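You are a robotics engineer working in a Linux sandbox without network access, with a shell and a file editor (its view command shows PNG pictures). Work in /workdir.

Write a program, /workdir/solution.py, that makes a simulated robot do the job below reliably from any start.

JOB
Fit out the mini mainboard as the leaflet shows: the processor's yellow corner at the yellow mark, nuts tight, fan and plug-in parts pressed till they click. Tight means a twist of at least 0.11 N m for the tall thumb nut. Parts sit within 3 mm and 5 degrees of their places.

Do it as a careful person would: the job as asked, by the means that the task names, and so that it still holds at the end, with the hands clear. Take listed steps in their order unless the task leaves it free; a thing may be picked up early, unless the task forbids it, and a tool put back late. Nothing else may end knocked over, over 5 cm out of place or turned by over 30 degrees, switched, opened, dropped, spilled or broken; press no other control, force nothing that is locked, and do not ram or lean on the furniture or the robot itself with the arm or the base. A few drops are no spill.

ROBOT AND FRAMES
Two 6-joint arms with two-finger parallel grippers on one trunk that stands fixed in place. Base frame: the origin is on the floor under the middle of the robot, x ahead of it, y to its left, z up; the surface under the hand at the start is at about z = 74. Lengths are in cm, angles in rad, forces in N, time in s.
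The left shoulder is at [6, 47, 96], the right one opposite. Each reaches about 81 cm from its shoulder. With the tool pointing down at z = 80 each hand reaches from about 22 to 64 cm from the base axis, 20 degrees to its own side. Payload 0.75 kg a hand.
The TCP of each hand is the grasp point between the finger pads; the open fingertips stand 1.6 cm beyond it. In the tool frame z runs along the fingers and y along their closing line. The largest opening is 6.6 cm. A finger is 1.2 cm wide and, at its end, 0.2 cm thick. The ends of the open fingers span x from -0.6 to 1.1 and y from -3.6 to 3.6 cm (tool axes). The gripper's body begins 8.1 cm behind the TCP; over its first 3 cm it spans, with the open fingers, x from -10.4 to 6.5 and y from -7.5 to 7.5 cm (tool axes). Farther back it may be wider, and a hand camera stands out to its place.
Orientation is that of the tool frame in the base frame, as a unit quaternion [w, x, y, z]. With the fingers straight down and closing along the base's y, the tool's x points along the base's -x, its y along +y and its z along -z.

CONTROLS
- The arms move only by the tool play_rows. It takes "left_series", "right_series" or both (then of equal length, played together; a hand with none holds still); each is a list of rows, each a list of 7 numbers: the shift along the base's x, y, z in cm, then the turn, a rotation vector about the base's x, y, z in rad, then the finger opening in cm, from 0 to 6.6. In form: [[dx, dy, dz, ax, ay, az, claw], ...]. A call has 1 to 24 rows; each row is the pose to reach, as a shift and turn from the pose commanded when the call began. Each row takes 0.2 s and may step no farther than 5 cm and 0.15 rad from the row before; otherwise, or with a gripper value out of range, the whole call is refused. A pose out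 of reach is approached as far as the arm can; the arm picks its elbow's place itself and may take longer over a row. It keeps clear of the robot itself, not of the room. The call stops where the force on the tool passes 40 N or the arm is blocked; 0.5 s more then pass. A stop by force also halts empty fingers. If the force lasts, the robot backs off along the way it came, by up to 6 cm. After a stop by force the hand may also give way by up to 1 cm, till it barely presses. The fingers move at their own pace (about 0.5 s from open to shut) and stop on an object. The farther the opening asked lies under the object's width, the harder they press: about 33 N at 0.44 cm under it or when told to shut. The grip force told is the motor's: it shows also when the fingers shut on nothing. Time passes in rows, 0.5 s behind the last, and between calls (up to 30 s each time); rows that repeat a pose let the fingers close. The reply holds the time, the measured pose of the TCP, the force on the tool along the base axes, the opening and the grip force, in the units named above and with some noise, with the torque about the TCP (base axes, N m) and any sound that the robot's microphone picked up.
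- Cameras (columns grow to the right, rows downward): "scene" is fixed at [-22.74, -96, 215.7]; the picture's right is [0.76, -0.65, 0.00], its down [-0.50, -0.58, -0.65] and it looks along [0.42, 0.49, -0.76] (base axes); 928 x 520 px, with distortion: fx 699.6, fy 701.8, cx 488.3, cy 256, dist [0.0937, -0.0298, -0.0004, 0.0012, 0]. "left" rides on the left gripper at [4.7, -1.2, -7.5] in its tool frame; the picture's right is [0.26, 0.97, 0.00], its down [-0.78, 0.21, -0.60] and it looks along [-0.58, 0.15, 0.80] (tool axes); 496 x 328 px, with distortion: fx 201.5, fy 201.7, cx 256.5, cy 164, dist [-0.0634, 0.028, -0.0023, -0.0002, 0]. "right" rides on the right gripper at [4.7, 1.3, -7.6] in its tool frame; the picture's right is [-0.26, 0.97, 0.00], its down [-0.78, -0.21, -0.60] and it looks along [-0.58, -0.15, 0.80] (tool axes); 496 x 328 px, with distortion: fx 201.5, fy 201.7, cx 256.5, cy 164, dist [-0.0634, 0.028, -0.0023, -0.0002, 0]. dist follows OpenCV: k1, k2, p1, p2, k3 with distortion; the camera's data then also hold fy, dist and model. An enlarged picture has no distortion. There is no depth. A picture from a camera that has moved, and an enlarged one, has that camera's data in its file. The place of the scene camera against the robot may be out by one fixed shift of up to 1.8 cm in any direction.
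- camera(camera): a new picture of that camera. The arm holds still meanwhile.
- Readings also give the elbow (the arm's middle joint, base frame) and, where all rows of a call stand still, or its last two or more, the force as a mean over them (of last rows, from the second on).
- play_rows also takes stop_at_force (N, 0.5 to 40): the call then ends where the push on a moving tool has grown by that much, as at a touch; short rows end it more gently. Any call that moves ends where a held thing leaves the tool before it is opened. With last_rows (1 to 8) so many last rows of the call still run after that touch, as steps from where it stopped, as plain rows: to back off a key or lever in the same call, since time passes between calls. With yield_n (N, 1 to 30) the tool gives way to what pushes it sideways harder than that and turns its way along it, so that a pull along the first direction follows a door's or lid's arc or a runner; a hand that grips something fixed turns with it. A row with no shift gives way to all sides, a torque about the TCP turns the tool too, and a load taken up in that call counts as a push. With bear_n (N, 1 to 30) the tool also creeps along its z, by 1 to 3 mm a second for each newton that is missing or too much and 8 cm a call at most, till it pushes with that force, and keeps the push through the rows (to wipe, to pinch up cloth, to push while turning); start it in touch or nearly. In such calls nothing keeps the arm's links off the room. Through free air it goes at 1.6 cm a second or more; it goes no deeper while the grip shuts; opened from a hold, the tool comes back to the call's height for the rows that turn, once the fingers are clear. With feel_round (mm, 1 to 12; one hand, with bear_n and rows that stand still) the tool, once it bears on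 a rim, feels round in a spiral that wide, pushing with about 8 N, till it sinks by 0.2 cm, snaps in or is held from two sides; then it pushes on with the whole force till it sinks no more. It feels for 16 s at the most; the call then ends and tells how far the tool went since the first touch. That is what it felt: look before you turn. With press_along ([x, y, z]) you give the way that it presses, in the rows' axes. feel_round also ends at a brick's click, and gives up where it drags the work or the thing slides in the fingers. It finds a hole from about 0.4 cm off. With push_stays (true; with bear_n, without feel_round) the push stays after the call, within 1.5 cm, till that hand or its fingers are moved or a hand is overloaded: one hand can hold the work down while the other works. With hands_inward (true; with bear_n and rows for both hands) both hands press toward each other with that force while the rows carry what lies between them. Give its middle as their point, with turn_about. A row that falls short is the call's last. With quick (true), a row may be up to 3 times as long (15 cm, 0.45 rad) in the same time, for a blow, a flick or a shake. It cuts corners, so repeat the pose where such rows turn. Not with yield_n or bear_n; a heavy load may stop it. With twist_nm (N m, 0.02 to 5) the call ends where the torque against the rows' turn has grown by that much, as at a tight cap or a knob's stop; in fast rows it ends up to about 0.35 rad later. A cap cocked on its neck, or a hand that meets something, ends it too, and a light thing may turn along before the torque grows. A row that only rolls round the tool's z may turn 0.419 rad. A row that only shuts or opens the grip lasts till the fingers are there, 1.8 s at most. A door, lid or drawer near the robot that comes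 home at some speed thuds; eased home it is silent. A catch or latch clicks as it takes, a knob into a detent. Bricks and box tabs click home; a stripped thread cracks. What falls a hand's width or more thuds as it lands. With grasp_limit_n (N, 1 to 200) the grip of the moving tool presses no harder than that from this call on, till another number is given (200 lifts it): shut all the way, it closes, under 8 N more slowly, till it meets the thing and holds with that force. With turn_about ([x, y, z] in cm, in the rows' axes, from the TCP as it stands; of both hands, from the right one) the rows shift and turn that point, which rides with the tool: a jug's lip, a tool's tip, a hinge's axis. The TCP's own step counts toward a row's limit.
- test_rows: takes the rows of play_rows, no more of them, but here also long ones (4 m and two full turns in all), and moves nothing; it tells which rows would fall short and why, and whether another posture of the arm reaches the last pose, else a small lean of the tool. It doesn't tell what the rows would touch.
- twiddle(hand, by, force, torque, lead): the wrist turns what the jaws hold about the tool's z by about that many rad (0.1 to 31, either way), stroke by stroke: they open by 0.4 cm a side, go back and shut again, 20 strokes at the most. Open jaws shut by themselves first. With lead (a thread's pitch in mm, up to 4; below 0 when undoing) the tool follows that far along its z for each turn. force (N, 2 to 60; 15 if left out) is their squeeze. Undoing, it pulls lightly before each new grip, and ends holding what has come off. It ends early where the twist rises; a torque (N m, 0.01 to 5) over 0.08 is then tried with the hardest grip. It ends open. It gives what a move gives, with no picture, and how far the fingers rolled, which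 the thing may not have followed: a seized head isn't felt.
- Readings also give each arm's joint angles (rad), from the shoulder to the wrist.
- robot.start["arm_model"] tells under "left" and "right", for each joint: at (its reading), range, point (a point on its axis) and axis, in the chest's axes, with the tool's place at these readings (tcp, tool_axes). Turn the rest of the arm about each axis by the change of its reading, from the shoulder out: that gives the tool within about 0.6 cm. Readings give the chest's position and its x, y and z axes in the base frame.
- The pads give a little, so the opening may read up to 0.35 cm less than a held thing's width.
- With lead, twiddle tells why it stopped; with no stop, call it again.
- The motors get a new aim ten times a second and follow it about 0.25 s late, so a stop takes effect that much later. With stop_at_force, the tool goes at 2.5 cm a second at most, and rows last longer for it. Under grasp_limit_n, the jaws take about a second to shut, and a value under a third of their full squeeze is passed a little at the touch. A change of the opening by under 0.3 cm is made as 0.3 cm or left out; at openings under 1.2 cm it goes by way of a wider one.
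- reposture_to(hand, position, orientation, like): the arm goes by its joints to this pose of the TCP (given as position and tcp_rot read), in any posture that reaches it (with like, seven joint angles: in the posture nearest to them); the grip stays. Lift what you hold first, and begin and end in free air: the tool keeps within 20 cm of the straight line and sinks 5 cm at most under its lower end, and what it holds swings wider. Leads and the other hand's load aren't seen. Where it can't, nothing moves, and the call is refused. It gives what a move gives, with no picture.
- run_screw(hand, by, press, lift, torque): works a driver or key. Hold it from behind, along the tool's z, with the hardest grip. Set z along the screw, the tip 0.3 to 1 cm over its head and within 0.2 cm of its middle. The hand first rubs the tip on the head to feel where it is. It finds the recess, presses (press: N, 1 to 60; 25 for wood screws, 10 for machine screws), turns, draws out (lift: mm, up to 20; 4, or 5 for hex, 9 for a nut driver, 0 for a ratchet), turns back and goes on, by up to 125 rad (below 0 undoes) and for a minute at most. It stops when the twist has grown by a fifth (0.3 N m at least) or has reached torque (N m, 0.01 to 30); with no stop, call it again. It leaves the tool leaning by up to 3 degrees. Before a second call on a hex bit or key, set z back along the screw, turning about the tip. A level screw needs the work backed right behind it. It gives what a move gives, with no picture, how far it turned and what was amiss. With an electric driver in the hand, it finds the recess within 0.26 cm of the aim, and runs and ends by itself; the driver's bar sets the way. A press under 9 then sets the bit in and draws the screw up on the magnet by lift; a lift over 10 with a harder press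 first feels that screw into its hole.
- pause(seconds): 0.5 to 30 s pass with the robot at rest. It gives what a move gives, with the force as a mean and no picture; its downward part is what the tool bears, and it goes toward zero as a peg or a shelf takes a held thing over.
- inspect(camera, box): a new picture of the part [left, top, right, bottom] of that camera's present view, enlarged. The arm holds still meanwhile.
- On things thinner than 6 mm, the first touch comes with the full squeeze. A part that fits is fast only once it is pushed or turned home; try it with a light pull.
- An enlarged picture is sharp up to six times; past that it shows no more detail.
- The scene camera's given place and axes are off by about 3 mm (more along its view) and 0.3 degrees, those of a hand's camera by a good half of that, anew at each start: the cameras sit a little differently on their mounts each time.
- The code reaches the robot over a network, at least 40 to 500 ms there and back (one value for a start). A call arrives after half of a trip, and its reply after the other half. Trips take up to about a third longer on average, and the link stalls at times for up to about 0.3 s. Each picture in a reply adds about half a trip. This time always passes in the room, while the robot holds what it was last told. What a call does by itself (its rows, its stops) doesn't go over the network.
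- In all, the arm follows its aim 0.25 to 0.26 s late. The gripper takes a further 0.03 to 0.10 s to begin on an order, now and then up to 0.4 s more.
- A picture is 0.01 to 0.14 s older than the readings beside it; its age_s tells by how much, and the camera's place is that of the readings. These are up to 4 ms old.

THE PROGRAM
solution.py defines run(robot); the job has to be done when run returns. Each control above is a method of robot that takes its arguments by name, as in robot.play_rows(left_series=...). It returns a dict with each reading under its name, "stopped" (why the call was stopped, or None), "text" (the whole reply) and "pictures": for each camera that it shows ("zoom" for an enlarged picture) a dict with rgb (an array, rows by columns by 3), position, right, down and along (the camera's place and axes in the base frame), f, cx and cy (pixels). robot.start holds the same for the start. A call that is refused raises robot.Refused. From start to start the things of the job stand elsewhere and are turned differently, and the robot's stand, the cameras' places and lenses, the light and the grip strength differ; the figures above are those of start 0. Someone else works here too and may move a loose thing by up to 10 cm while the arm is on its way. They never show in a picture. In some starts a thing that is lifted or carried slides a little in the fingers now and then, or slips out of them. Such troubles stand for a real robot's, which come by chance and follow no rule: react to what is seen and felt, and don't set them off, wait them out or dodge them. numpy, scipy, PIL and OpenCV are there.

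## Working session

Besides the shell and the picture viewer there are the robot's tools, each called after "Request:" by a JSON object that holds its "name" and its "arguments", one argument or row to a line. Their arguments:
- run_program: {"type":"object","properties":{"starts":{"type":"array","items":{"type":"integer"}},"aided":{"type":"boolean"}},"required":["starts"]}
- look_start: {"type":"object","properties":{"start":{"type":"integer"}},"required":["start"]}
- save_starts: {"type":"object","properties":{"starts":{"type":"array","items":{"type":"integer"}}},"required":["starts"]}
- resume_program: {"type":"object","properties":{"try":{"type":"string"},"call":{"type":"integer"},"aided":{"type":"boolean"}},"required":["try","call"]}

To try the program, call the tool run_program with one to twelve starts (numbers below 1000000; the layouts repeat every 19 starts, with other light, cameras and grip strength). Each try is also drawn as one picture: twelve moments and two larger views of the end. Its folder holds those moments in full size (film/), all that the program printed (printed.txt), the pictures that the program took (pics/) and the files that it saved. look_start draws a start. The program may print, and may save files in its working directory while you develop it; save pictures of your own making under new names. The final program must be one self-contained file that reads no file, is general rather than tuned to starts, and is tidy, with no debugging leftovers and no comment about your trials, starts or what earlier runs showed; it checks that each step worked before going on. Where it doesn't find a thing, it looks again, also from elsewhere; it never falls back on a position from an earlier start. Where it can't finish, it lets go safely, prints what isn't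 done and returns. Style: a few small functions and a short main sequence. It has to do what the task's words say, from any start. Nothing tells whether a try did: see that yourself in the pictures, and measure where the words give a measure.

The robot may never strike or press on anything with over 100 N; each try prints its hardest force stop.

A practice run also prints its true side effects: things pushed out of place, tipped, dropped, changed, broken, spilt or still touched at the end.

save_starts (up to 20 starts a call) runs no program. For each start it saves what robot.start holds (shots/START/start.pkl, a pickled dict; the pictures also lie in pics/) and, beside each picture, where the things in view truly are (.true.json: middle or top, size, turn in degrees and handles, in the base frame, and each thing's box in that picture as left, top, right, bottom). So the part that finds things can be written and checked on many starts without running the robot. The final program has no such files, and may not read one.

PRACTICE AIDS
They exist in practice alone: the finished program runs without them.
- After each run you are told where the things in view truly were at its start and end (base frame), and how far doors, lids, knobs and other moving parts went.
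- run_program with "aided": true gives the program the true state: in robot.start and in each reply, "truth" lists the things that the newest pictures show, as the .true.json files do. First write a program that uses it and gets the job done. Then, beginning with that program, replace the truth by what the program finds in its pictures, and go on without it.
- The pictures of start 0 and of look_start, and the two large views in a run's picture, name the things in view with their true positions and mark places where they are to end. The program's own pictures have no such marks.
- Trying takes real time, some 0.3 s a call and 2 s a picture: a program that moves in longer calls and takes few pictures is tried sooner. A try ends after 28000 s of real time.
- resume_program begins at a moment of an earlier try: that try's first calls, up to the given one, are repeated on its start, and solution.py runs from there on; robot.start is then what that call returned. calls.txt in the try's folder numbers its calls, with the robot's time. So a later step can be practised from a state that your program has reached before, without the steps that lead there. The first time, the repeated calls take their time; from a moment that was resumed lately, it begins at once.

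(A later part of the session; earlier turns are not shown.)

View /workdir/tmp/a.png

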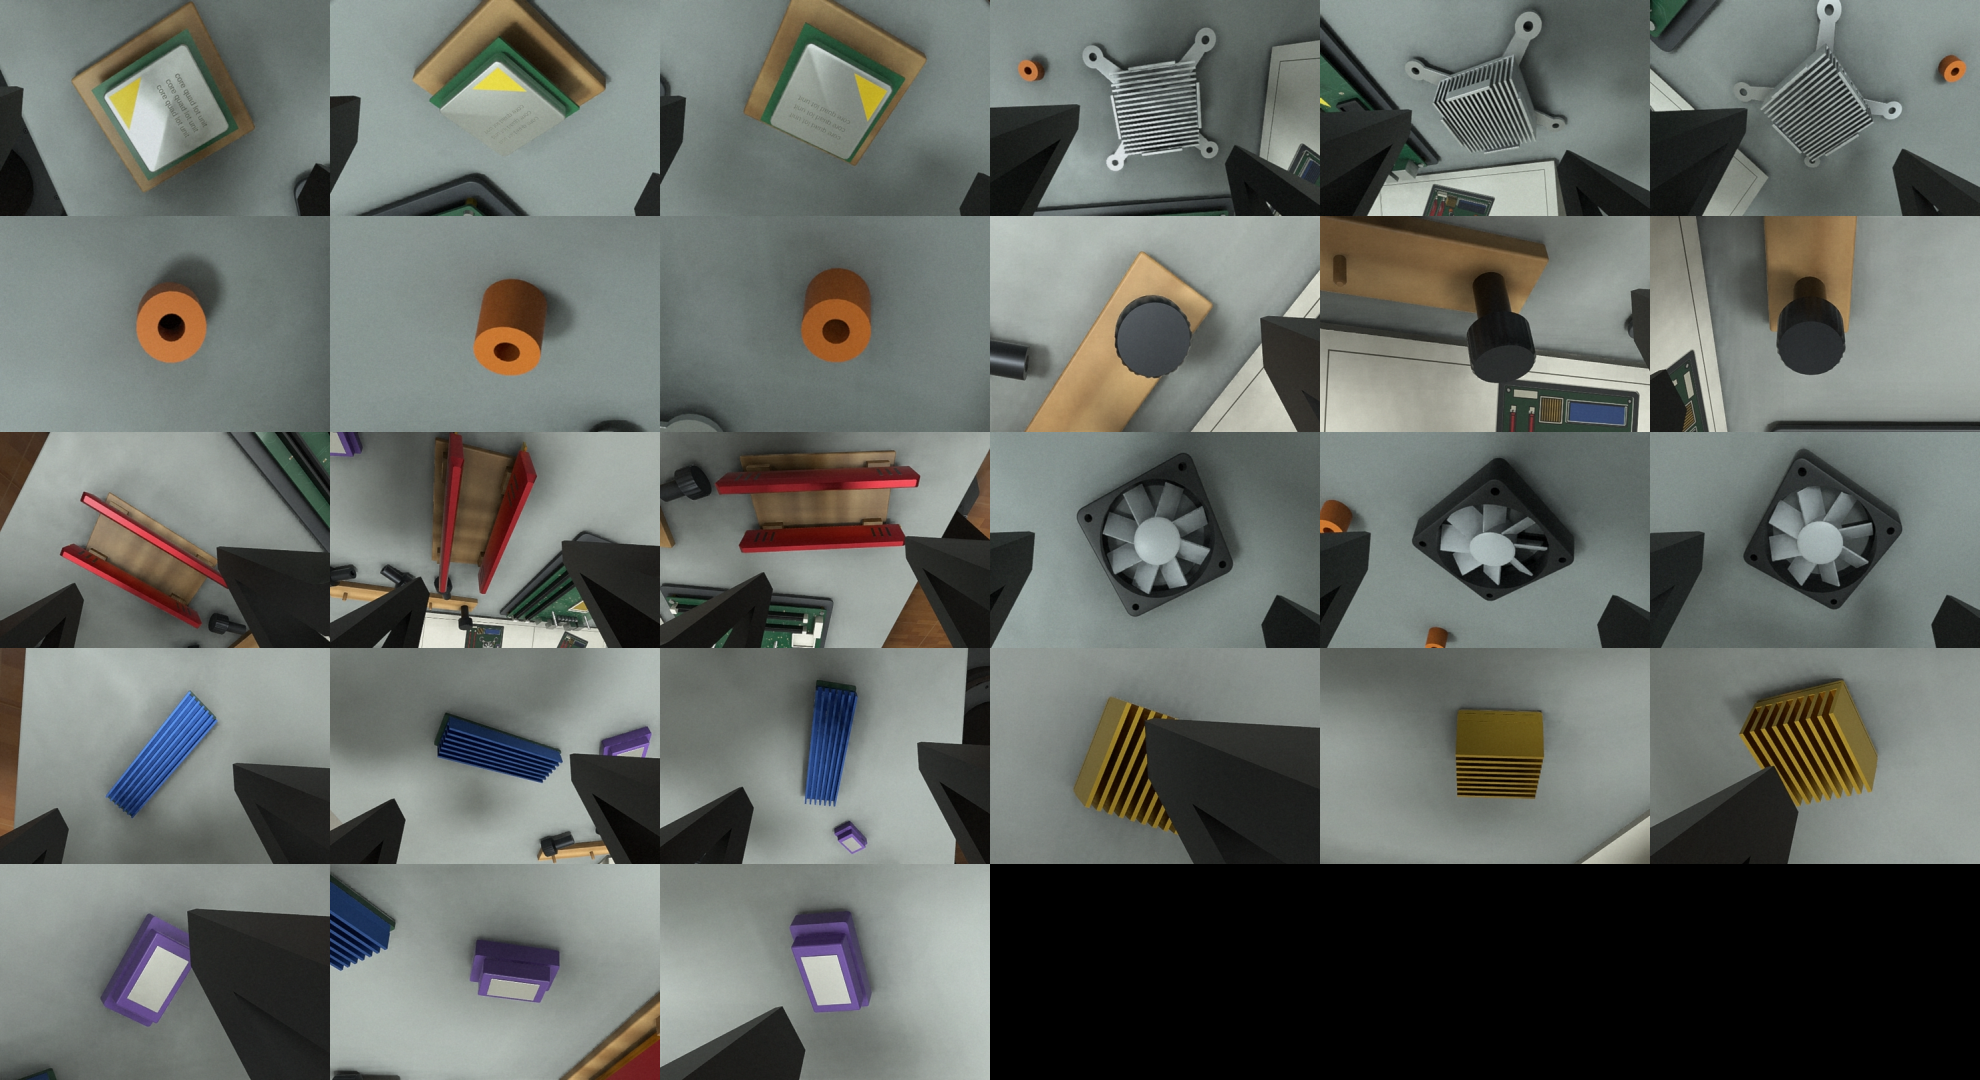

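```bash
cd /workdir && ls -la && wc -l *.py && cat vis.py
```

```text
total 88
drwxr-xr-x  8 agent agent  4096 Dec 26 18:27 .
drwxr-xr-x 22 root  root   4096 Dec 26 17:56 ..
drwxr-xr-x  2 agent agent  4096 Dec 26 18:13 __pycache__
-rw-r--r--  1 agent agent  1195 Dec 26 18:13 dev.py
-rw-r--r--  1 agent agent  3600 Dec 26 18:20 dv.py
-rw-r--r--  1 agent agent  1198 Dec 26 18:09 kin.py
-rw-r--r--  1 agent agent  2689 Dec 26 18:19 mb.py
-rw-r--r--  1 agent agent  2326 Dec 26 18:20 mf.py
-rw-r--r--  1 agent agent  1754 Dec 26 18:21 mk.py
-rw-r--r--  1 agent agent  1890 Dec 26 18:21 mk2.py
-rw-r--r--  1 agent agent  1724 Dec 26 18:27 mk3.py
drwxr-xr-x  2 agent agent  4096 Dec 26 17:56 pics
drwxr-xr-x 14 agent agent  4096 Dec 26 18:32 runs
drwxr-xr-x 21 agent agent  4096 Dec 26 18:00 shots
-rw-r--r--  1 agent agent  1489 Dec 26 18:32 solution.py
drwxr-xr-x  3 agent agent  4096 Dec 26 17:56 start0
drwxr-xr-x  2 agent agent  4096 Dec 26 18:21 tmp
-rw-r--r--  1 agent agent   330 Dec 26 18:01 tools_m.py
-rw-r--r--  1 agent agent 11377 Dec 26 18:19 vis.py
   25 dev.py
   55 dv.py
   24 kin.py
   33 mb.py
   38 mf.py
   27 mk.py
   23 mk2.py
   24 mk3.py
   23 solution.py
    8 tools_m.py
  246 vis.py
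  526 total
import cv2
import numpy as np
from scipy.spatial import ConvexHull
from scipy.spatial.transform import Rotation

X, Y, Z = np.eye(3)


def unit(v):
    return v / (np.linalg.norm(v, axis=-1, keepdims=True) + 1e-12)


def pose(at=(0, 0, 0), turn=(0, 0, 0)):
    T = np.eye(4)
    T[:3, 3] = at
    T[:3, :3] = turn if np.ndim(turn) == 2 else Rotation.from_rotvec(turn).as_matrix()
    return T


def inv(T):
    return pose(-T[:3, 3] @ T[:3, :3], T[:3, :3].T)


def apply(T, points):
    return points @ T[:3, :3].T + T[:3, 3]


def offset(A, B):
    """Shift and turn that lead from pose A to pose B, in A's axes."""
    D = inv(A) @ B
    return np.r_[D[:3, 3], Rotation.from_matrix(D[:3, :3]).as_rotvec()]


def nudged(T, d):
    return T @ pose(d[:3], d[3:6])


class Solid:
    """A convex body. Its colour is relative to the bench; None marks one that only hides things."""

    def __init__(self, corners, colour=None, sides=None):
        self.corners = np.array(corners, float)
        self.colour, self.sides = colour, sides
        hull = ConvexHull(self.corners)
        self.planes = np.unique(hull.equations.round(6), axis=0)
        edges = [(*np.delete(tri, k), i, j) for i, tri in enumerate(hull.simplices)
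                 for k, j in enumerate(hull.neighbors[i])
                 if j > i and hull.equations[i, :3] @ hull.equations[j, :3] < 0.9999]
        a, b, i, j = np.array(edges).T
        self.ends = np.sort([a, b], axis=0).T
        self.faces = np.stack([hull.equations[i, :3], hull.equations[j, :3]], 1)
        self.middle = self.corners.mean(0)
        self.radius = np.linalg.norm(self.corners - self.middle, axis=1).max()


def prism(outline, z0, z1, *colours):
    return Solid([(x, y, z) for z in (z0, z1) for x, y in outline], *colours)


def box(x, y, half_x, half_y, z0, z1, *colours, cut=0):
    corner = [(half_x, half_y - cut), (half_x - cut, half_y)][:2 if cut else 1]
    return prism([(x + i * a, y + j * b) for a, b in corner for i in (-1, 1) for j in (-1, 1)], z0, z1, *colours)


def drum(x, y, radius, z0, z1, *colours, n=20):
    a = np.arange(n) * 2 * np.pi / n
    r = radius * 2 / (1 + np.cos(np.pi / n))
    return prism(np.c_[x + r * np.cos(a), y + r * np.sin(a)], z0, z1, *colours)


def rim(x, y, half_x, half_y, wall, z0, z1, *colours):
    return [box(x + s * (half_x + wall / 2), y, wall / 2, half_y + wall, z0, z1, *colours) for s in (-1, 1)] + \
           [box(x, y + s * (half_y + wall / 2), half_x + wall, wall / 2, z0, z1, *colours) for s in (-1, 1)]


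class View:
    """An undistorted picture with the pose of its camera."""

    def __init__(self, picture, T, white=(150, 150, 150)):
        self.rgb = picture['rgb'].astype(np.float32) / np.float32(white)
        self.f, self.centre = picture['f'], np.array([picture['cx'], picture['cy']]) - 0.5
        self.size = np.array(self.rgb.shape[1::-1])
        self.T = T
        self.covers = []

    def project(self, points):
        p = apply(inv(self.T), points)
        return p[..., :2] / np.maximum(p[..., 2:], 0.01) * self.f + self.centre

    def rays(self, pixels):
        return unit(np.c_[(pixels - self.centre) / self.f, np.ones(len(pixels))]) @ self.T[:3, :3].T

    def inside(self, pixels, margin=0):
        return ((pixels >= margin) & (pixels <= self.size - 1 - margin)).all(-1)

    def colours(self, pixels):
        return cv2.remap(self.rgb, pixels.astype(np.float32), None, cv2.INTER_LINEAR, borderMode=cv2.BORDER_REPLICATE)


def trace(view, pixels, scene):
    """Distance, expected colour (nan if unknown) and surface normal along the pixels' rays."""
    rays = view.rays(pixels)
    far = np.full(len(rays), np.inf)
    colour, normal = np.full((len(rays), 3), np.nan), np.zeros((len(rays), 3))
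    for solids, T in scene:
        eye, ways = apply(inv(T), view.T[:3, 3]), rays @ T[:3, :3]
        for solid in solids:
            to = solid.middle - eye
            near = np.flatnonzero((ways @ to) ** 2 > to @ to - solid.radius ** 2)
            if not len(near):
                continue
            slope = ways[near] @ solid.planes[:, :3].T
            t = -(solid.planes[:, :3] @ eye + solid.planes[:, 3]) / (slope + 1e-12)
            entry = np.where(slope < 0, t, -np.inf)
            face, first = entry.argmax(1), entry.max(1)
            hit = (first > 0) & (first < np.where(slope < 0, np.inf, t).min(1)) & (first < far[near])
            near, faces = near[hit], solid.planes[face[hit], :3] @ T[:3, :3].T
            far[near], normal[near] = first[hit], faces
            colour[near] = shade(solid, faces)
    return far, colour, normal


def shade(solid, normals):
    if solid.colour is None:
        return np.nan
    top = np.clip(normals[:, 2:], 0, 1)
    side = 0.7 * np.array(solid.colour) if solid.sides is None else np.array(solid.sides)
    return np.where(top > 0.95, solid.colour, top * solid.colour + (1 - top) * side)


def outline(view, solids, T, around):
    """Points on the visible edges of a thing, their normals in the picture and the colours on both sides."""
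    eye = apply(inv(T), view.T[:3, 3])
    rows = []
    for k, solid in enumerate(solids):
        a, b = solid.corners[solid.ends.T]
        facing = np.einsum('eij,ej->ei', solid.faces, eye - a) > 0
        sharp = (solid.faces[:, 0] * solid.faces[:, 1]).sum(1) < 0.6
        shown = np.flatnonzero((facing[:, 0] != facing[:, 1]) | facing.all(1) & sharp)
        step = 4 * np.linalg.norm(eye - solid.middle) / view.f
        count = np.ceil(np.linalg.norm(b - a, axis=1)[shown] / step).astype(int)
        edge = np.repeat(shown, count)
        part = np.concatenate([(np.arange(n) + 0.5) / n for n in count] + [[]])[:, None]
        rows.append(np.c_[a[edge] + part * (b - a)[edge], unit(b - a)[edge], edge * 0 + k, solid.ends[edge], part])
    rows = np.vstack(rows)
    rows = rows[view.inside(view.project(apply(T, rows[:, :3])), 4)]
    points = apply(T, rows[:, :3])
    pixels = view.project(points)
    along = unit(view.project(apply(T, rows[:, :3] + 0.01 * rows[:, 3:6])) - pixels)
    across = along[:, ::-1] * (1, -1)
    probes = pixels + np.array([-0.1, 0.1, -1.5, 1.5])[:, None, None] * across
    far, colour, normal = trace(view, probes.reshape(-1, 2), [(solids, T), *around, *view.covers])
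    far, colour, normal = far.reshape(4, -1), colour.reshape(4, -1, 3), normal.reshape(4, -1, 3)
    depth = np.linalg.norm(points - view.T[:3, 3], axis=1)
    seen = np.abs(far[:2] - depth).min(0) < 0.03
    seen &= far[:2].min(0) > depth - 0.03
    clean = (np.abs(colour[:2] - colour[2:]).max((0, 2)) < 0.08)
    keep = seen & clean & (np.linalg.norm(colour[3] - colour[2], axis=1) > 0.1)
    return rows[keep], pixels[keep], across[keep], colour[2][keep], colour[3][keep]


def edge_scores(view, pixels, across, before, after, reach):
    """How well the picture matches each expected colour step, at shifts of -reach..reach pixels."""
    shifts = np.arange(-reach - 3, reach + 3.1, 0.5)
    lines = pixels[:, None] + shifts[:, None] * across[:, None]
    aside = across[:, None, ::-1] * (1, -1)
    line = sum(view.colours(lines + s * aside) for s in (-1.2, 0, 1.2)) / 3
    step = (after - before)[:, None]
    size = np.linalg.norm(step, axis=2)
    slope = ((line[:, 8:-4] - line[:, 4:-8]) * step).sum(2) / size
    miss = mismatch(line[:, 1:-11], before[:, None]) + mismatch(line[:, 11:-1], after[:, None])
    strength = np.maximum(slope, 0) / (0.3 * size + 0.05)
    return strength / (1 + strength) * 2 / (1 + miss) * view.inside(lines[:, 6:-6], 2), slope


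def mismatch(seen, expected):
    """Squared colour distance that forgives brightness more than hue."""
    d = np.log((seen + 0.15) / (expected + 0.15))
    light = d.mean(-1)
    return (light / 0.55) ** 2 + (((d - light[..., None]) / 0.35) ** 2).sum(-1)


def motion(view, T, points, across):
    """Pixels across each edge per unit of the thing's own shift and turn."""
    here = view.project(apply(T, points))
    return np.stack([((view.project(apply(nudged(T, d), points)) - here) * across).sum(1)
                     for d in np.eye(6) * 1e-4], 1) * 1e4


def peaks(score, slope, reach):
    """Sub-pixel places of the edges along each line, with their scores."""
    left, mid, right = slope[:, :-2], slope[:, 1:-1], slope[:, 2:]
    top = (mid > left) & (mid >= right)
    place = np.arange(-reach + 0.5, reach, 0.5) + 0.25 * (right - left) / np.where(top, 2 * mid - left - right, 1)
    return np.where(top, place, 0), np.where(top, score[:, 1:-1], 0)


def fit(solids, start, spread, views, around=(), rounds=3):
    """Fits a thing's pose to its edges. `spread` (6 x n) spans the doubt about `start`, in its own axes.

    Gives the pose, the share of edge points that were found and the doubt that is left."""
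    spread = np.diag(spread) if np.ndim(spread) == 1 else spread
    n = spread.shape[1]
    state, doubt, share = np.zeros(n), np.eye(n), 0
    chance = np.random.default_rng(0)
    for turn in range(rounds):
        T = nudged(start, spread @ state)
        edges = [(view, *outline(view, solids, T, around)) for view in views]
        edges = [e for e in edges if len(e[1])]
        if sum(len(e[1]) for e in edges) < 12:
            return T, 0, np.eye(n)
        J = np.vstack([motion(view, T, rows[:, :3], across) for view, rows, _, across, *_ in edges]) @ spread
        width = 0.35 ** turn
        reach = int(np.clip(3 * width * np.percentile(np.linalg.norm(J, axis=1), 80), 4, 60))
        score, slope = map(np.vstack, zip(*[edge_scores(e[0], *e[2:], reach) for e in edges]))
        move = search(score, J, state, width, reach, chance) if turn < rounds - 1 else np.zeros(n)
        place, worth = peaks(score, slope, reach)
        for tolerance in (2, 1.5, 1, 1, 0.7, 0.7):
            miss = place - (J @ move)[:, None]
            weight = worth / (1 + (miss / tolerance) ** 2) ** 2
            best = np.arange(len(J)), weight.argmax(1)
            weight, miss = weight[best], miss[best]
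            trust = 4 / np.sqrt(1 + len(J) / 10)
            doubt = np.linalg.inv(trust * J.T @ (J * weight[:, None]) + np.eye(n))
            move = move + doubt @ (trust * J.T @ (weight * miss) - state - move)
        state = state + move
        share = np.mean((np.abs(miss) < 1.2) & (worth[best] > 0.25))
    return nudged(start, spread @ state), share, doubt


def search(score, J, state, width, reach, chance):
    """The move that lays most edge points on matching steps, by ever narrower random sampling."""
    some = chance.permutation(len(J))[:300]
    score, J = score[some], J[some]
    score = cv2.dilate(score.astype(np.float32), np.ones((1, 3)))
    moves = chance.normal(size=(1500, len(state))) * width
    moves[0] = 0
    for blur in (reach / 6, reach / 12, reach / 24, 0.3):
        soft = cv2.GaussianBlur(score, (0, 1), 2 * max(blur, 0.3), borderType=cv2.BORDER_CONSTANT)
        columns = np.clip(np.rint((moves @ J.T + reach) * 2).astype(int), 0, score.shape[1] - 1)
        worth = soft[np.arange(len(J)), columns].mean(1)
        worth *= 1 - 0.008 * ((state + moves) ** 2).sum(1)
        elite = moves[np.argsort(-worth)[:30]]
        narrow = np.linalg.cholesky(np.linalg.inv(J.T @ J / len(J) / max(blur, 0.5) ** 2 + np.eye(len(state)) * 4 / width ** 2))
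        moves = np.vstack([elite, np.repeat(elite, 30, 0) + chance.normal(size=(900, len(state))) @ narrow.T])
    return elite[0]
```

```bash
cd /workdir && cat kin.py dev.py dv.py mb.py mf.py tools_m.py
```

```text
import numpy as np
from scipy.spatial.transform import Rotation as Ro
def Rq(q): return Ro.from_quat([q[1],q[2],q[3],q[0]]).as_matrix()
def rot(v): return Ro.from_rotvec(v).as_matrix()
def Rx(a): return rot([a,0,0])
def Ry(a): return rot([0,a,0])
def Rz(a): return rot([0,0,a])
DOWN=np.diag([-1.,1,-1])
SH={'left':np.array([6,47,96.]),'right':np.array([6,-47,96.])}
SG={'left':np.array([-1,1,1,-1,1,-1]),'right':np.ones(6)}
def joints(r,side): return np.delete(r[side+'_joint angles'],2)*SG[side]
def fk(side,q,L=19.98):
    R=Rz(q[0])@Ry(q[1]); p=SH[side]+R@[5.955,0,30]
    R=R@Ry(q[2]-np.pi/2); p=p+R@[30,0,0]
    R=R@Rx(q[3])@Ry(q[4])@Rx(q[5]); p=p+R@[L,0,0]
    return p,R@Ry(np.pi/2)
def ik(side,p,R,L=19.98,roll=0):
    w=p-R[:,2]*L-SH[side]; q0=np.arctan2(w[1],w[0]); r=np.hypot(w[0],w[1]); d=np.hypot(r,w[2])
    a=np.hypot(5.955,30); o=np.arctan2(5.955,30)
    bend=np.arccos(np.clip((d*d-a*a-900)/(60*a),-1,1))
    q1=np.arctan2(r,w[2])-np.arctan2(30*np.sin(bend),a+30*np.cos(bend))-o; q2=bend+o
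    M=(Rz(q0)@Ry(q1+q2-np.pi/2)).T@R@Ry(-np.pi/2)
    q4=np.arccos(np.clip(M[0,0],-1,1)); q3=np.arctan2(M[1,0],-M[2,0]); q5=np.arctan2(M[0,1],M[0,2])
    return np.array([q0,q1,q2,q3,q4,q5])
from kin import *
import cv2,pickle
class Arm:
    def __init__(s,robot,side):
        s.robot,s.side=robot,side; s.r=robot.start
        s.p=np.array(s.r[side+'_position']); s.R=Rq(s.r[side+'_tcp_rot']); s.w=6.6; s.log=[]
    def play(s,poses,w=None,**kw):
        if w is not None: s.w=w
        for i in range(0,len(poses),24):
            ch=poses[i:i+24]
            rows=[[*(p-s.p),*Ro.from_matrix(R@s.R.T).as_rotvec(),s.w] for p,R in ch]
            s.r=s.robot.play_rows(**{s.side+'_series':rows},**kw); s.p,s.R=ch[-1]
            s.log.append((s.p,s.R,{k:v for k,v in s.r.items() if k!='text'}))
            if s.r['stopped']: print('STOP',s.r['stopped'])
        return s.r
    def go(s,p,R=None,w=None,hold=0,step=3,**kw):
        R=s.R if R is None else R
        d=np.array(p)-s.p; a=Ro.from_matrix(R@s.R.T).as_rotvec()
        n=int(max(1,np.ceil(np.linalg.norm(d)/step),np.ceil(np.linalg.norm(a)/.13)))
        P=[(s.p+d*k/n,rot(a*k/n)@s.R) for k in range(1,n+1)]
        return s.play(P+[P[-1]]*hold,w,**kw)
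    def goq(s,q,w=None,hold=0):
        return s.play([fk(s.side,q)]*(1+hold),w)
    def q(s): return joints(s.r,s.side)
def tool(yaw,tilt): return Rz(yaw)@Ry(-tilt)@DOWN
from vis import *
import pickle
def campose(p):
    R=np.array([p['right'],p['down'],p['along']]).T; u,_,vt=np.linalg.svd(R)
    return pose(p['position'],u@vt)
def white_of(rgb):
    a=rgb.reshape(-1,3).astype(float); s=(a.max(1)-a.min(1))/(a.max(1)+1); m=(s<.2)&(a.max(1)>90)&(a.max(1)<200)
    return np.median(a[m],0) if m.sum()>500 else np.array([150.,155,150])
def mkview(p,white=None): return View(p,campose(p),white_of(p['rgb']) if white is None else white)
def draw(view,solids,T,around=(),s=2,im=None,col=(255,0,255)):
    if im is None: im=cv2.resize(np.clip(view.rgb*150,0,255).astype('uint8'),None,fx=s,fy=s,interpolation=cv2.INTER_CUBIC)
    rows,px,ac,a,b=outline(view,solids,T,around)
    for p in (px+.5)*s-.5: cv2.circle(im,(int(p[0]*16),int(p[1]*16)),14,col,-1,cv2.LINE_AA,4)
    return im
def save(ims,name='tmp/a.png',n=2):
    h=max(i.shape[0] for i in ims); w=max(i.shape[1] for i in ims)
    ims=[np.pad(i,((0,h-i.shape[0]),(0,w-i.shape[1]),(0,0))) for i in ims]
    while len(ims)%n: ims.append(ims[0]*0)
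    cv2.imwrite(name,np.vstack([np.hstack(ims[i:i+n]) for i in range(0,len(ims),n)])[...,::-1])
def shape_fit(make,P,views,Ts,spread,free,around=lambda T:(),its=6,reach=6,sig=.1,group=None):
    "joint fit of shape parameters and per-view poses"
    P=dict(P); P0=dict(P)
    for it in range(its):
        nf=len(free); N=nf+6*len(views); G=group or list(range(len(views)))
        if group is None: S=make(P); D=[make({**P,k:P[k]+1e-3}) for k in free]
        blocks=[]
        for i,(v,T) in enumerate(zip(views,Ts)):
            if group: S=make(P,i); D=[make({**P,k:P[k]+1e-3},i) for k in free]
            rows,px,ac,a,b=outline(v,S,T,around(T)); i=G[i]
            if len(rows)<10: continue
            sc,sl=edge_scores(v,px,ac,a,b,reach); place,worth=peaks(sc,sl,reach)
            J=np.zeros((len(rows),N)); J[:,nf+6*i:nf+6*i+6]=motion(v,T,rows[:,:3],ac)*spread
            k,e0,e1=rows[:,6:9].astype(int).T; off=np.cumsum([0]+[len(s.corners) for s in S])[k]
            for j,d in enumerate(D):
                C=np.vstack([s.corners for s in d]); p=C[off+e0]+rows[:,9:]*(C[off+e1]-C[off+e0])
                J[:,j]=((v.project(apply(T,p))-px)*ac).sum(1)*1e3*sig
            blocks.append((J,place,worth))
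        J,place,worth=map(np.vstack,zip(*blocks)); move=np.zeros(N); st=np.r_[[(P[k]-P0[k])/sig for k in free],np.zeros(N-nf)]
        for tol in np.array([4,3,2,1.5,1])*(1 if it<its-2 else .5):
            miss=place-(J@move)[:,None]; w=worth/(1+(miss/tol)**2)**2; best=np.arange(len(J)),w.argmax(1); w,miss=w[best],miss[best]
            H=J.T@(J*w[:,None])+np.eye(N); move+=np.linalg.solve(H,J.T@(w*miss)-move-st)
        for j,k in enumerate(free): P[k]+=move[j]*sig
        Ts=[nudged(T,move[nf+6*i:nf+6*i+6]*spread) for i,T in zip(G,Ts)]
    sd=np.sqrt(np.diag(np.linalg.inv(H)))[:nf]*sig
    print('inl',np.mean(abs(miss)<1).round(2),' '.join(f'{k}={P[k]:.3f}'+('?' if s>.02 else '') for k,s in zip(free,sd)))
    return P,Ts
def colours_of(views,S,Ts,around=lambda T:()):
    acc={}
    for v,T in zip(views,Ts):
        g=np.stack(np.meshgrid(np.arange(4,v.size[0]-4,3),np.arange(4,v.size[1]-4,3)),-1).reshape(-1,2).astype(float)
        far,c,n=trace(v,g,[(S,T),*around(T),*v.covers]); ok=np.isfinite(c[:,0]); seen=v.rgb[g[:,1].astype(int),g[:,0].astype(int)]
        for k in np.unique(c[ok].round(2),axis=0):
            m=ok&(abs(c.round(2)-k).max(1)<1e-6)
            if m.sum()>10: acc.setdefault(tuple(map(float,k)),[]).append(np.median(seen[m],0))
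    for k,v in acc.items(): print(k,len(v),np.median(v,0).round(2),np.std(v,0).round(2))
from dv import *
GREEN,WHITE,DARK,GOLD,YELLOW,STEEL,BLACK=(.35,.65,.5),(1.5,1.5,1.5),(.35,.35,.38),(1.15,.98,.4),(1.6,1.4,.45),(1.3,1.3,1.3),(.15,.15,.15)
NAN=(np.nan,)*3
BENCH=[box(0,0,200,200,-1,0,(1,1,1))]
PB=dict(pl=9.3,plz=.4,pcb=8.5,z0=.9,z=1.06,cx=-2.1,cy=1.15,ch=1.93,cw=.22,cz=1.45,cf=1.2,gh=1.77,rx=-7.14,ry=1.18,rhx=.85,rhy=1.45,rz=1.45,dx=-3.53,dy=-6.28,dhx=4.07,dhy=1.15,dz=1.45,hx=2.72,hy=-6.3,hh=1.35,hz=1.45,w=.22,
 s1=5.1,s2=7.4,sy=.8,sl=6.75,sw=.4,sz=1.7,ew=.34,el=.5,ez=2.1,kx=6.1,ky=-7.95,khx=1.6,khy=.45,kz=2.1,st=3.75,sr=.2,stz=4.,tx=-5.25,ty=-1.2,tl=.9,
 capx=-4.3,capd=.8,capy=5.7,capr=.27,capz=2.,py0=6.9,py1=8.55,p0=-6.5,p1=-4.35,p2=-2.3,p3=0,p4=2.15,h0=2.6,h1=2.6,h2=1.8,h3=2.6,h4=2.1,w0=.8,w1=.75,w2=.8,w3=.75,w4=.6,sc=8.1,scr=.25,scz=1.2)
def board(P):
    g=type('P',(),P); z=g.z
    S=[box(0,0,g.pl,g.pl,0,g.plz,DARK,cut=.4),box(0,0,g.pcb,g.pcb,g.z0,z,GREEN,cut=.1)]
    S+=rim(g.cx,g.cy,g.ch,g.ch,g.cw,z,g.cz,WHITE)+[box(g.cx,g.cy,g.ch,g.ch,z,g.cf,WHITE),box(g.cx,g.cy,g.gh,g.gh,z,g.cf+.01,GOLD)]
    S+=[box(g.rx,g.ry,g.rhx+g.w,g.rhy+g.w,z,g.rz,DARK),box(g.dx,g.dy,g.dhx+g.w,g.dhy+g.w,z,g.dz,DARK),box(g.hx,g.hy,g.hh+g.w,g.hh+g.w,z,g.hz,WHITE)]
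    for x in (g.s1,g.s2):
        S+=[box(x,g.sy,g.sw,g.sl,z,g.sz,BLACK)]+[box(x,g.sy+s*(g.sl+g.el/2),g.ew,g.el/2,z,g.ez,WHITE) for s in (-1,1)]
    S+=[box(g.kx,g.ky,g.khx,g.khy,z,g.kz,WHITE),prism([(g.tx,g.ty),(g.tx+g.tl,g.ty),(g.tx,g.ty+g.tl)],z,z+.005,YELLOW)]
    S+=[drum(g.cx+i*g.st,g.cy+j*g.st,g.sr,z,g.stz,STEEL,(.8,.8,.8),n=12) for i in (-1,1) for j in (-1,1)]
    S+=[drum(g.capx+k*g.capd,g.capy,g.capr,z,g.capz,STEEL,(.3,.4,.35),n=12) for k in range(6)]
    S+=[box(P[f'p{k}'],(g.py0+g.py1)/2,P[f'w{k}'],(g.py1-g.py0)/2,z,P[f'h{k}'],STEEL,(.4,.5,.45)) for k in range(5)]
    S+=[drum(i*g.sc,j*g.sc,g.scr,z,g.scz,STEEL,n=12) for i in (-1,1) for j in (-1,1)]
    return S
if __name__=='__main__':
    import time
    V=[];Ts=[];S=board(PB)
    for st in (8,15,18):
        Zs=pickle.load(open(f'runs/006_start{st}/zooms.pkl','rb')); wh=white_of(Zs[-1][1]['rgb']); t=Zs[0][0]
        T0=pose([*t['centre'][:2],74],Z*np.radians(t['yaw'])); v=mkview(Zs[4][1],wh); t0=time.time()
        T,sh,_=fit(S,T0,np.array([1.,1,.3,.005,.005,.01]),[v],[(BENCH,T0)],rounds=5); print(st,sh,offset(T0,T).round(3),time.time()-t0)
        for k in range(5): V.append(mkview(Zs[k][1],wh)); Ts.append(T)
    free=[k for k in PB if k not in ('pcb','z')]
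    P,Ts=shape_fit(board,PB,V,Ts,np.array([.1,.1,.1,.002,.002,.002]),free,lambda T:[(BENCH,T)],reach=10,its=6)
    colours_of(V,board(P),Ts)
    pickle.dump((P,V,Ts),open('tmp/board.pkl','wb'))
    save([draw(V[i],board(P),Ts[i],[(BENCH,Ts[i])],1) for i in (1,2,6,7)])
from mb import *
from kin import Rq
def toolpose(r,side):
    return pose(r[side+'_position'],Rq(r[side+'_tcp_rot']))
PF=dict(a=.5,x0=0.25,t=.15,zt=1.6,y0=0.,b=2.2,zb=-3.6,yb0=.3,yb1=2.1,c=2.9,zc=-4.9,d=2.7,zd=-5.7,yc0=.35,yc1=2.6,e=2.1,ye0=.4,ye1=2.7)
def fingers(P,w,col=(.18,.18,.18)):
    g=type('P',(),P); S=[]
    for s in (-1,1):
        mid=[(g.x0+i*g.b,y,g.zb) for i in (-1,1) for y in (g.yb0,g.yb1)]
        pts=[(g.x0+i*g.a,y,g.zt) for i in (-1,1) for y in (g.y0,g.y0+g.t)]+mid
        pts2=mid+[(g.x0+i*x,y,z) for i in (-1,1) for y in (g.yc0,g.yc1) for x,z in ((g.c,g.zc),(g.d,g.zd))]+[(g.x0+i*g.e,y,-7.6) for i in (-1,1) for y in (g.ye0,g.ye1)]
        for p in (pts,pts2): S.append(Solid(np.array(p)*[1,s,1]+[0,s*w/2,0],col,col))
    return S
def sil(view,S,T):
    m=np.zeros(view.rgb.shape[:2],'uint8'); g=np.stack(np.meshgrid(np.arange(view.size[0]),np.arange(view.size[1])),-1).reshape(-1,2).astype(float)
    return np.isfinite(trace(view,g,[(S,T)])[0]).reshape(m.shape)
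SKY=[box(0,0,500,500,20,21,(1,1,1),(1,1,1)),box(-30,0,1,500,-100,21,(1,1,1),(1,1,1))]
if __name__=='__main__':
    data=[]
    for st in (9,16):
        T,out,log=pickle.load(open(f'runs/007_start{st}/data.pkl','rb'))
        for o in out:
            if o['tag']!='finger': continue
            v=mkview(o['pic']); v.T=inv(toolpose(o['r'],o['side']))@v.T
            data.append((st,o['side'],v,o['r'][o['side']+'_width']))
    for k in range(4):
        Tm=data[8*k][2].T; Tm=nudged(Tm,np.mean([offset(Tm,d[2].T) for d in data[8*k:8*k+8]],0)); print(Tm[:3,3].round(3),Tm[:3,:3].T.round(4).tolist())
        for d in data[8*k:8*k+8]: d[2].T=Tm
    V=[d[2] for d in data]; Ts=[np.eye(4)]*32
    for reach in (14,6):
      PF,Ts=shape_fit(lambda P,i:fingers(P,data[i][3]),PF,V,Ts,np.array([.02,.02,.02,.0003,.0003,.0003]),[k for k in PF if k not in('zb',)],lambda T:[(SKY,T)],reach=reach,group=[i//8 for i in range(32)])
    for k in range(4): print(offset(np.eye(4),Ts[8*k]).round(3))
    ims=[]
    for i in (0,3,5,8,11,13):
        st,side,v,w=data[i]
        im=cv2.resize(np.clip(v.rgb**.6*170,0,255).astype('uint8'),None,fx=1,fy=1); m=sil(v,fingers(PF,w),Ts[i]).astype('uint8')
        im[cv2.morphologyEx(m,cv2.MORPH_GRADIENT,np.ones((2,2)))>0]=(255,0,0); ims.append(im)
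    save(ims,n=3); pickle.dump(PF,open('tmp/pf.pkl','wb'))
import pickle, json, numpy as np, cv2
def load(i): return pickle.load(open(f'shots/{i}/start.pkl','rb'))
def truth(i):
    out={}
    for c in ('scene','left','right'):
        for t in json.load(open(f'shots/{i}/pics/000_{c}.true.json'))['things']:
            out[(t['name'],tuple(t['centre']))]=t
    return list(out.values())
```

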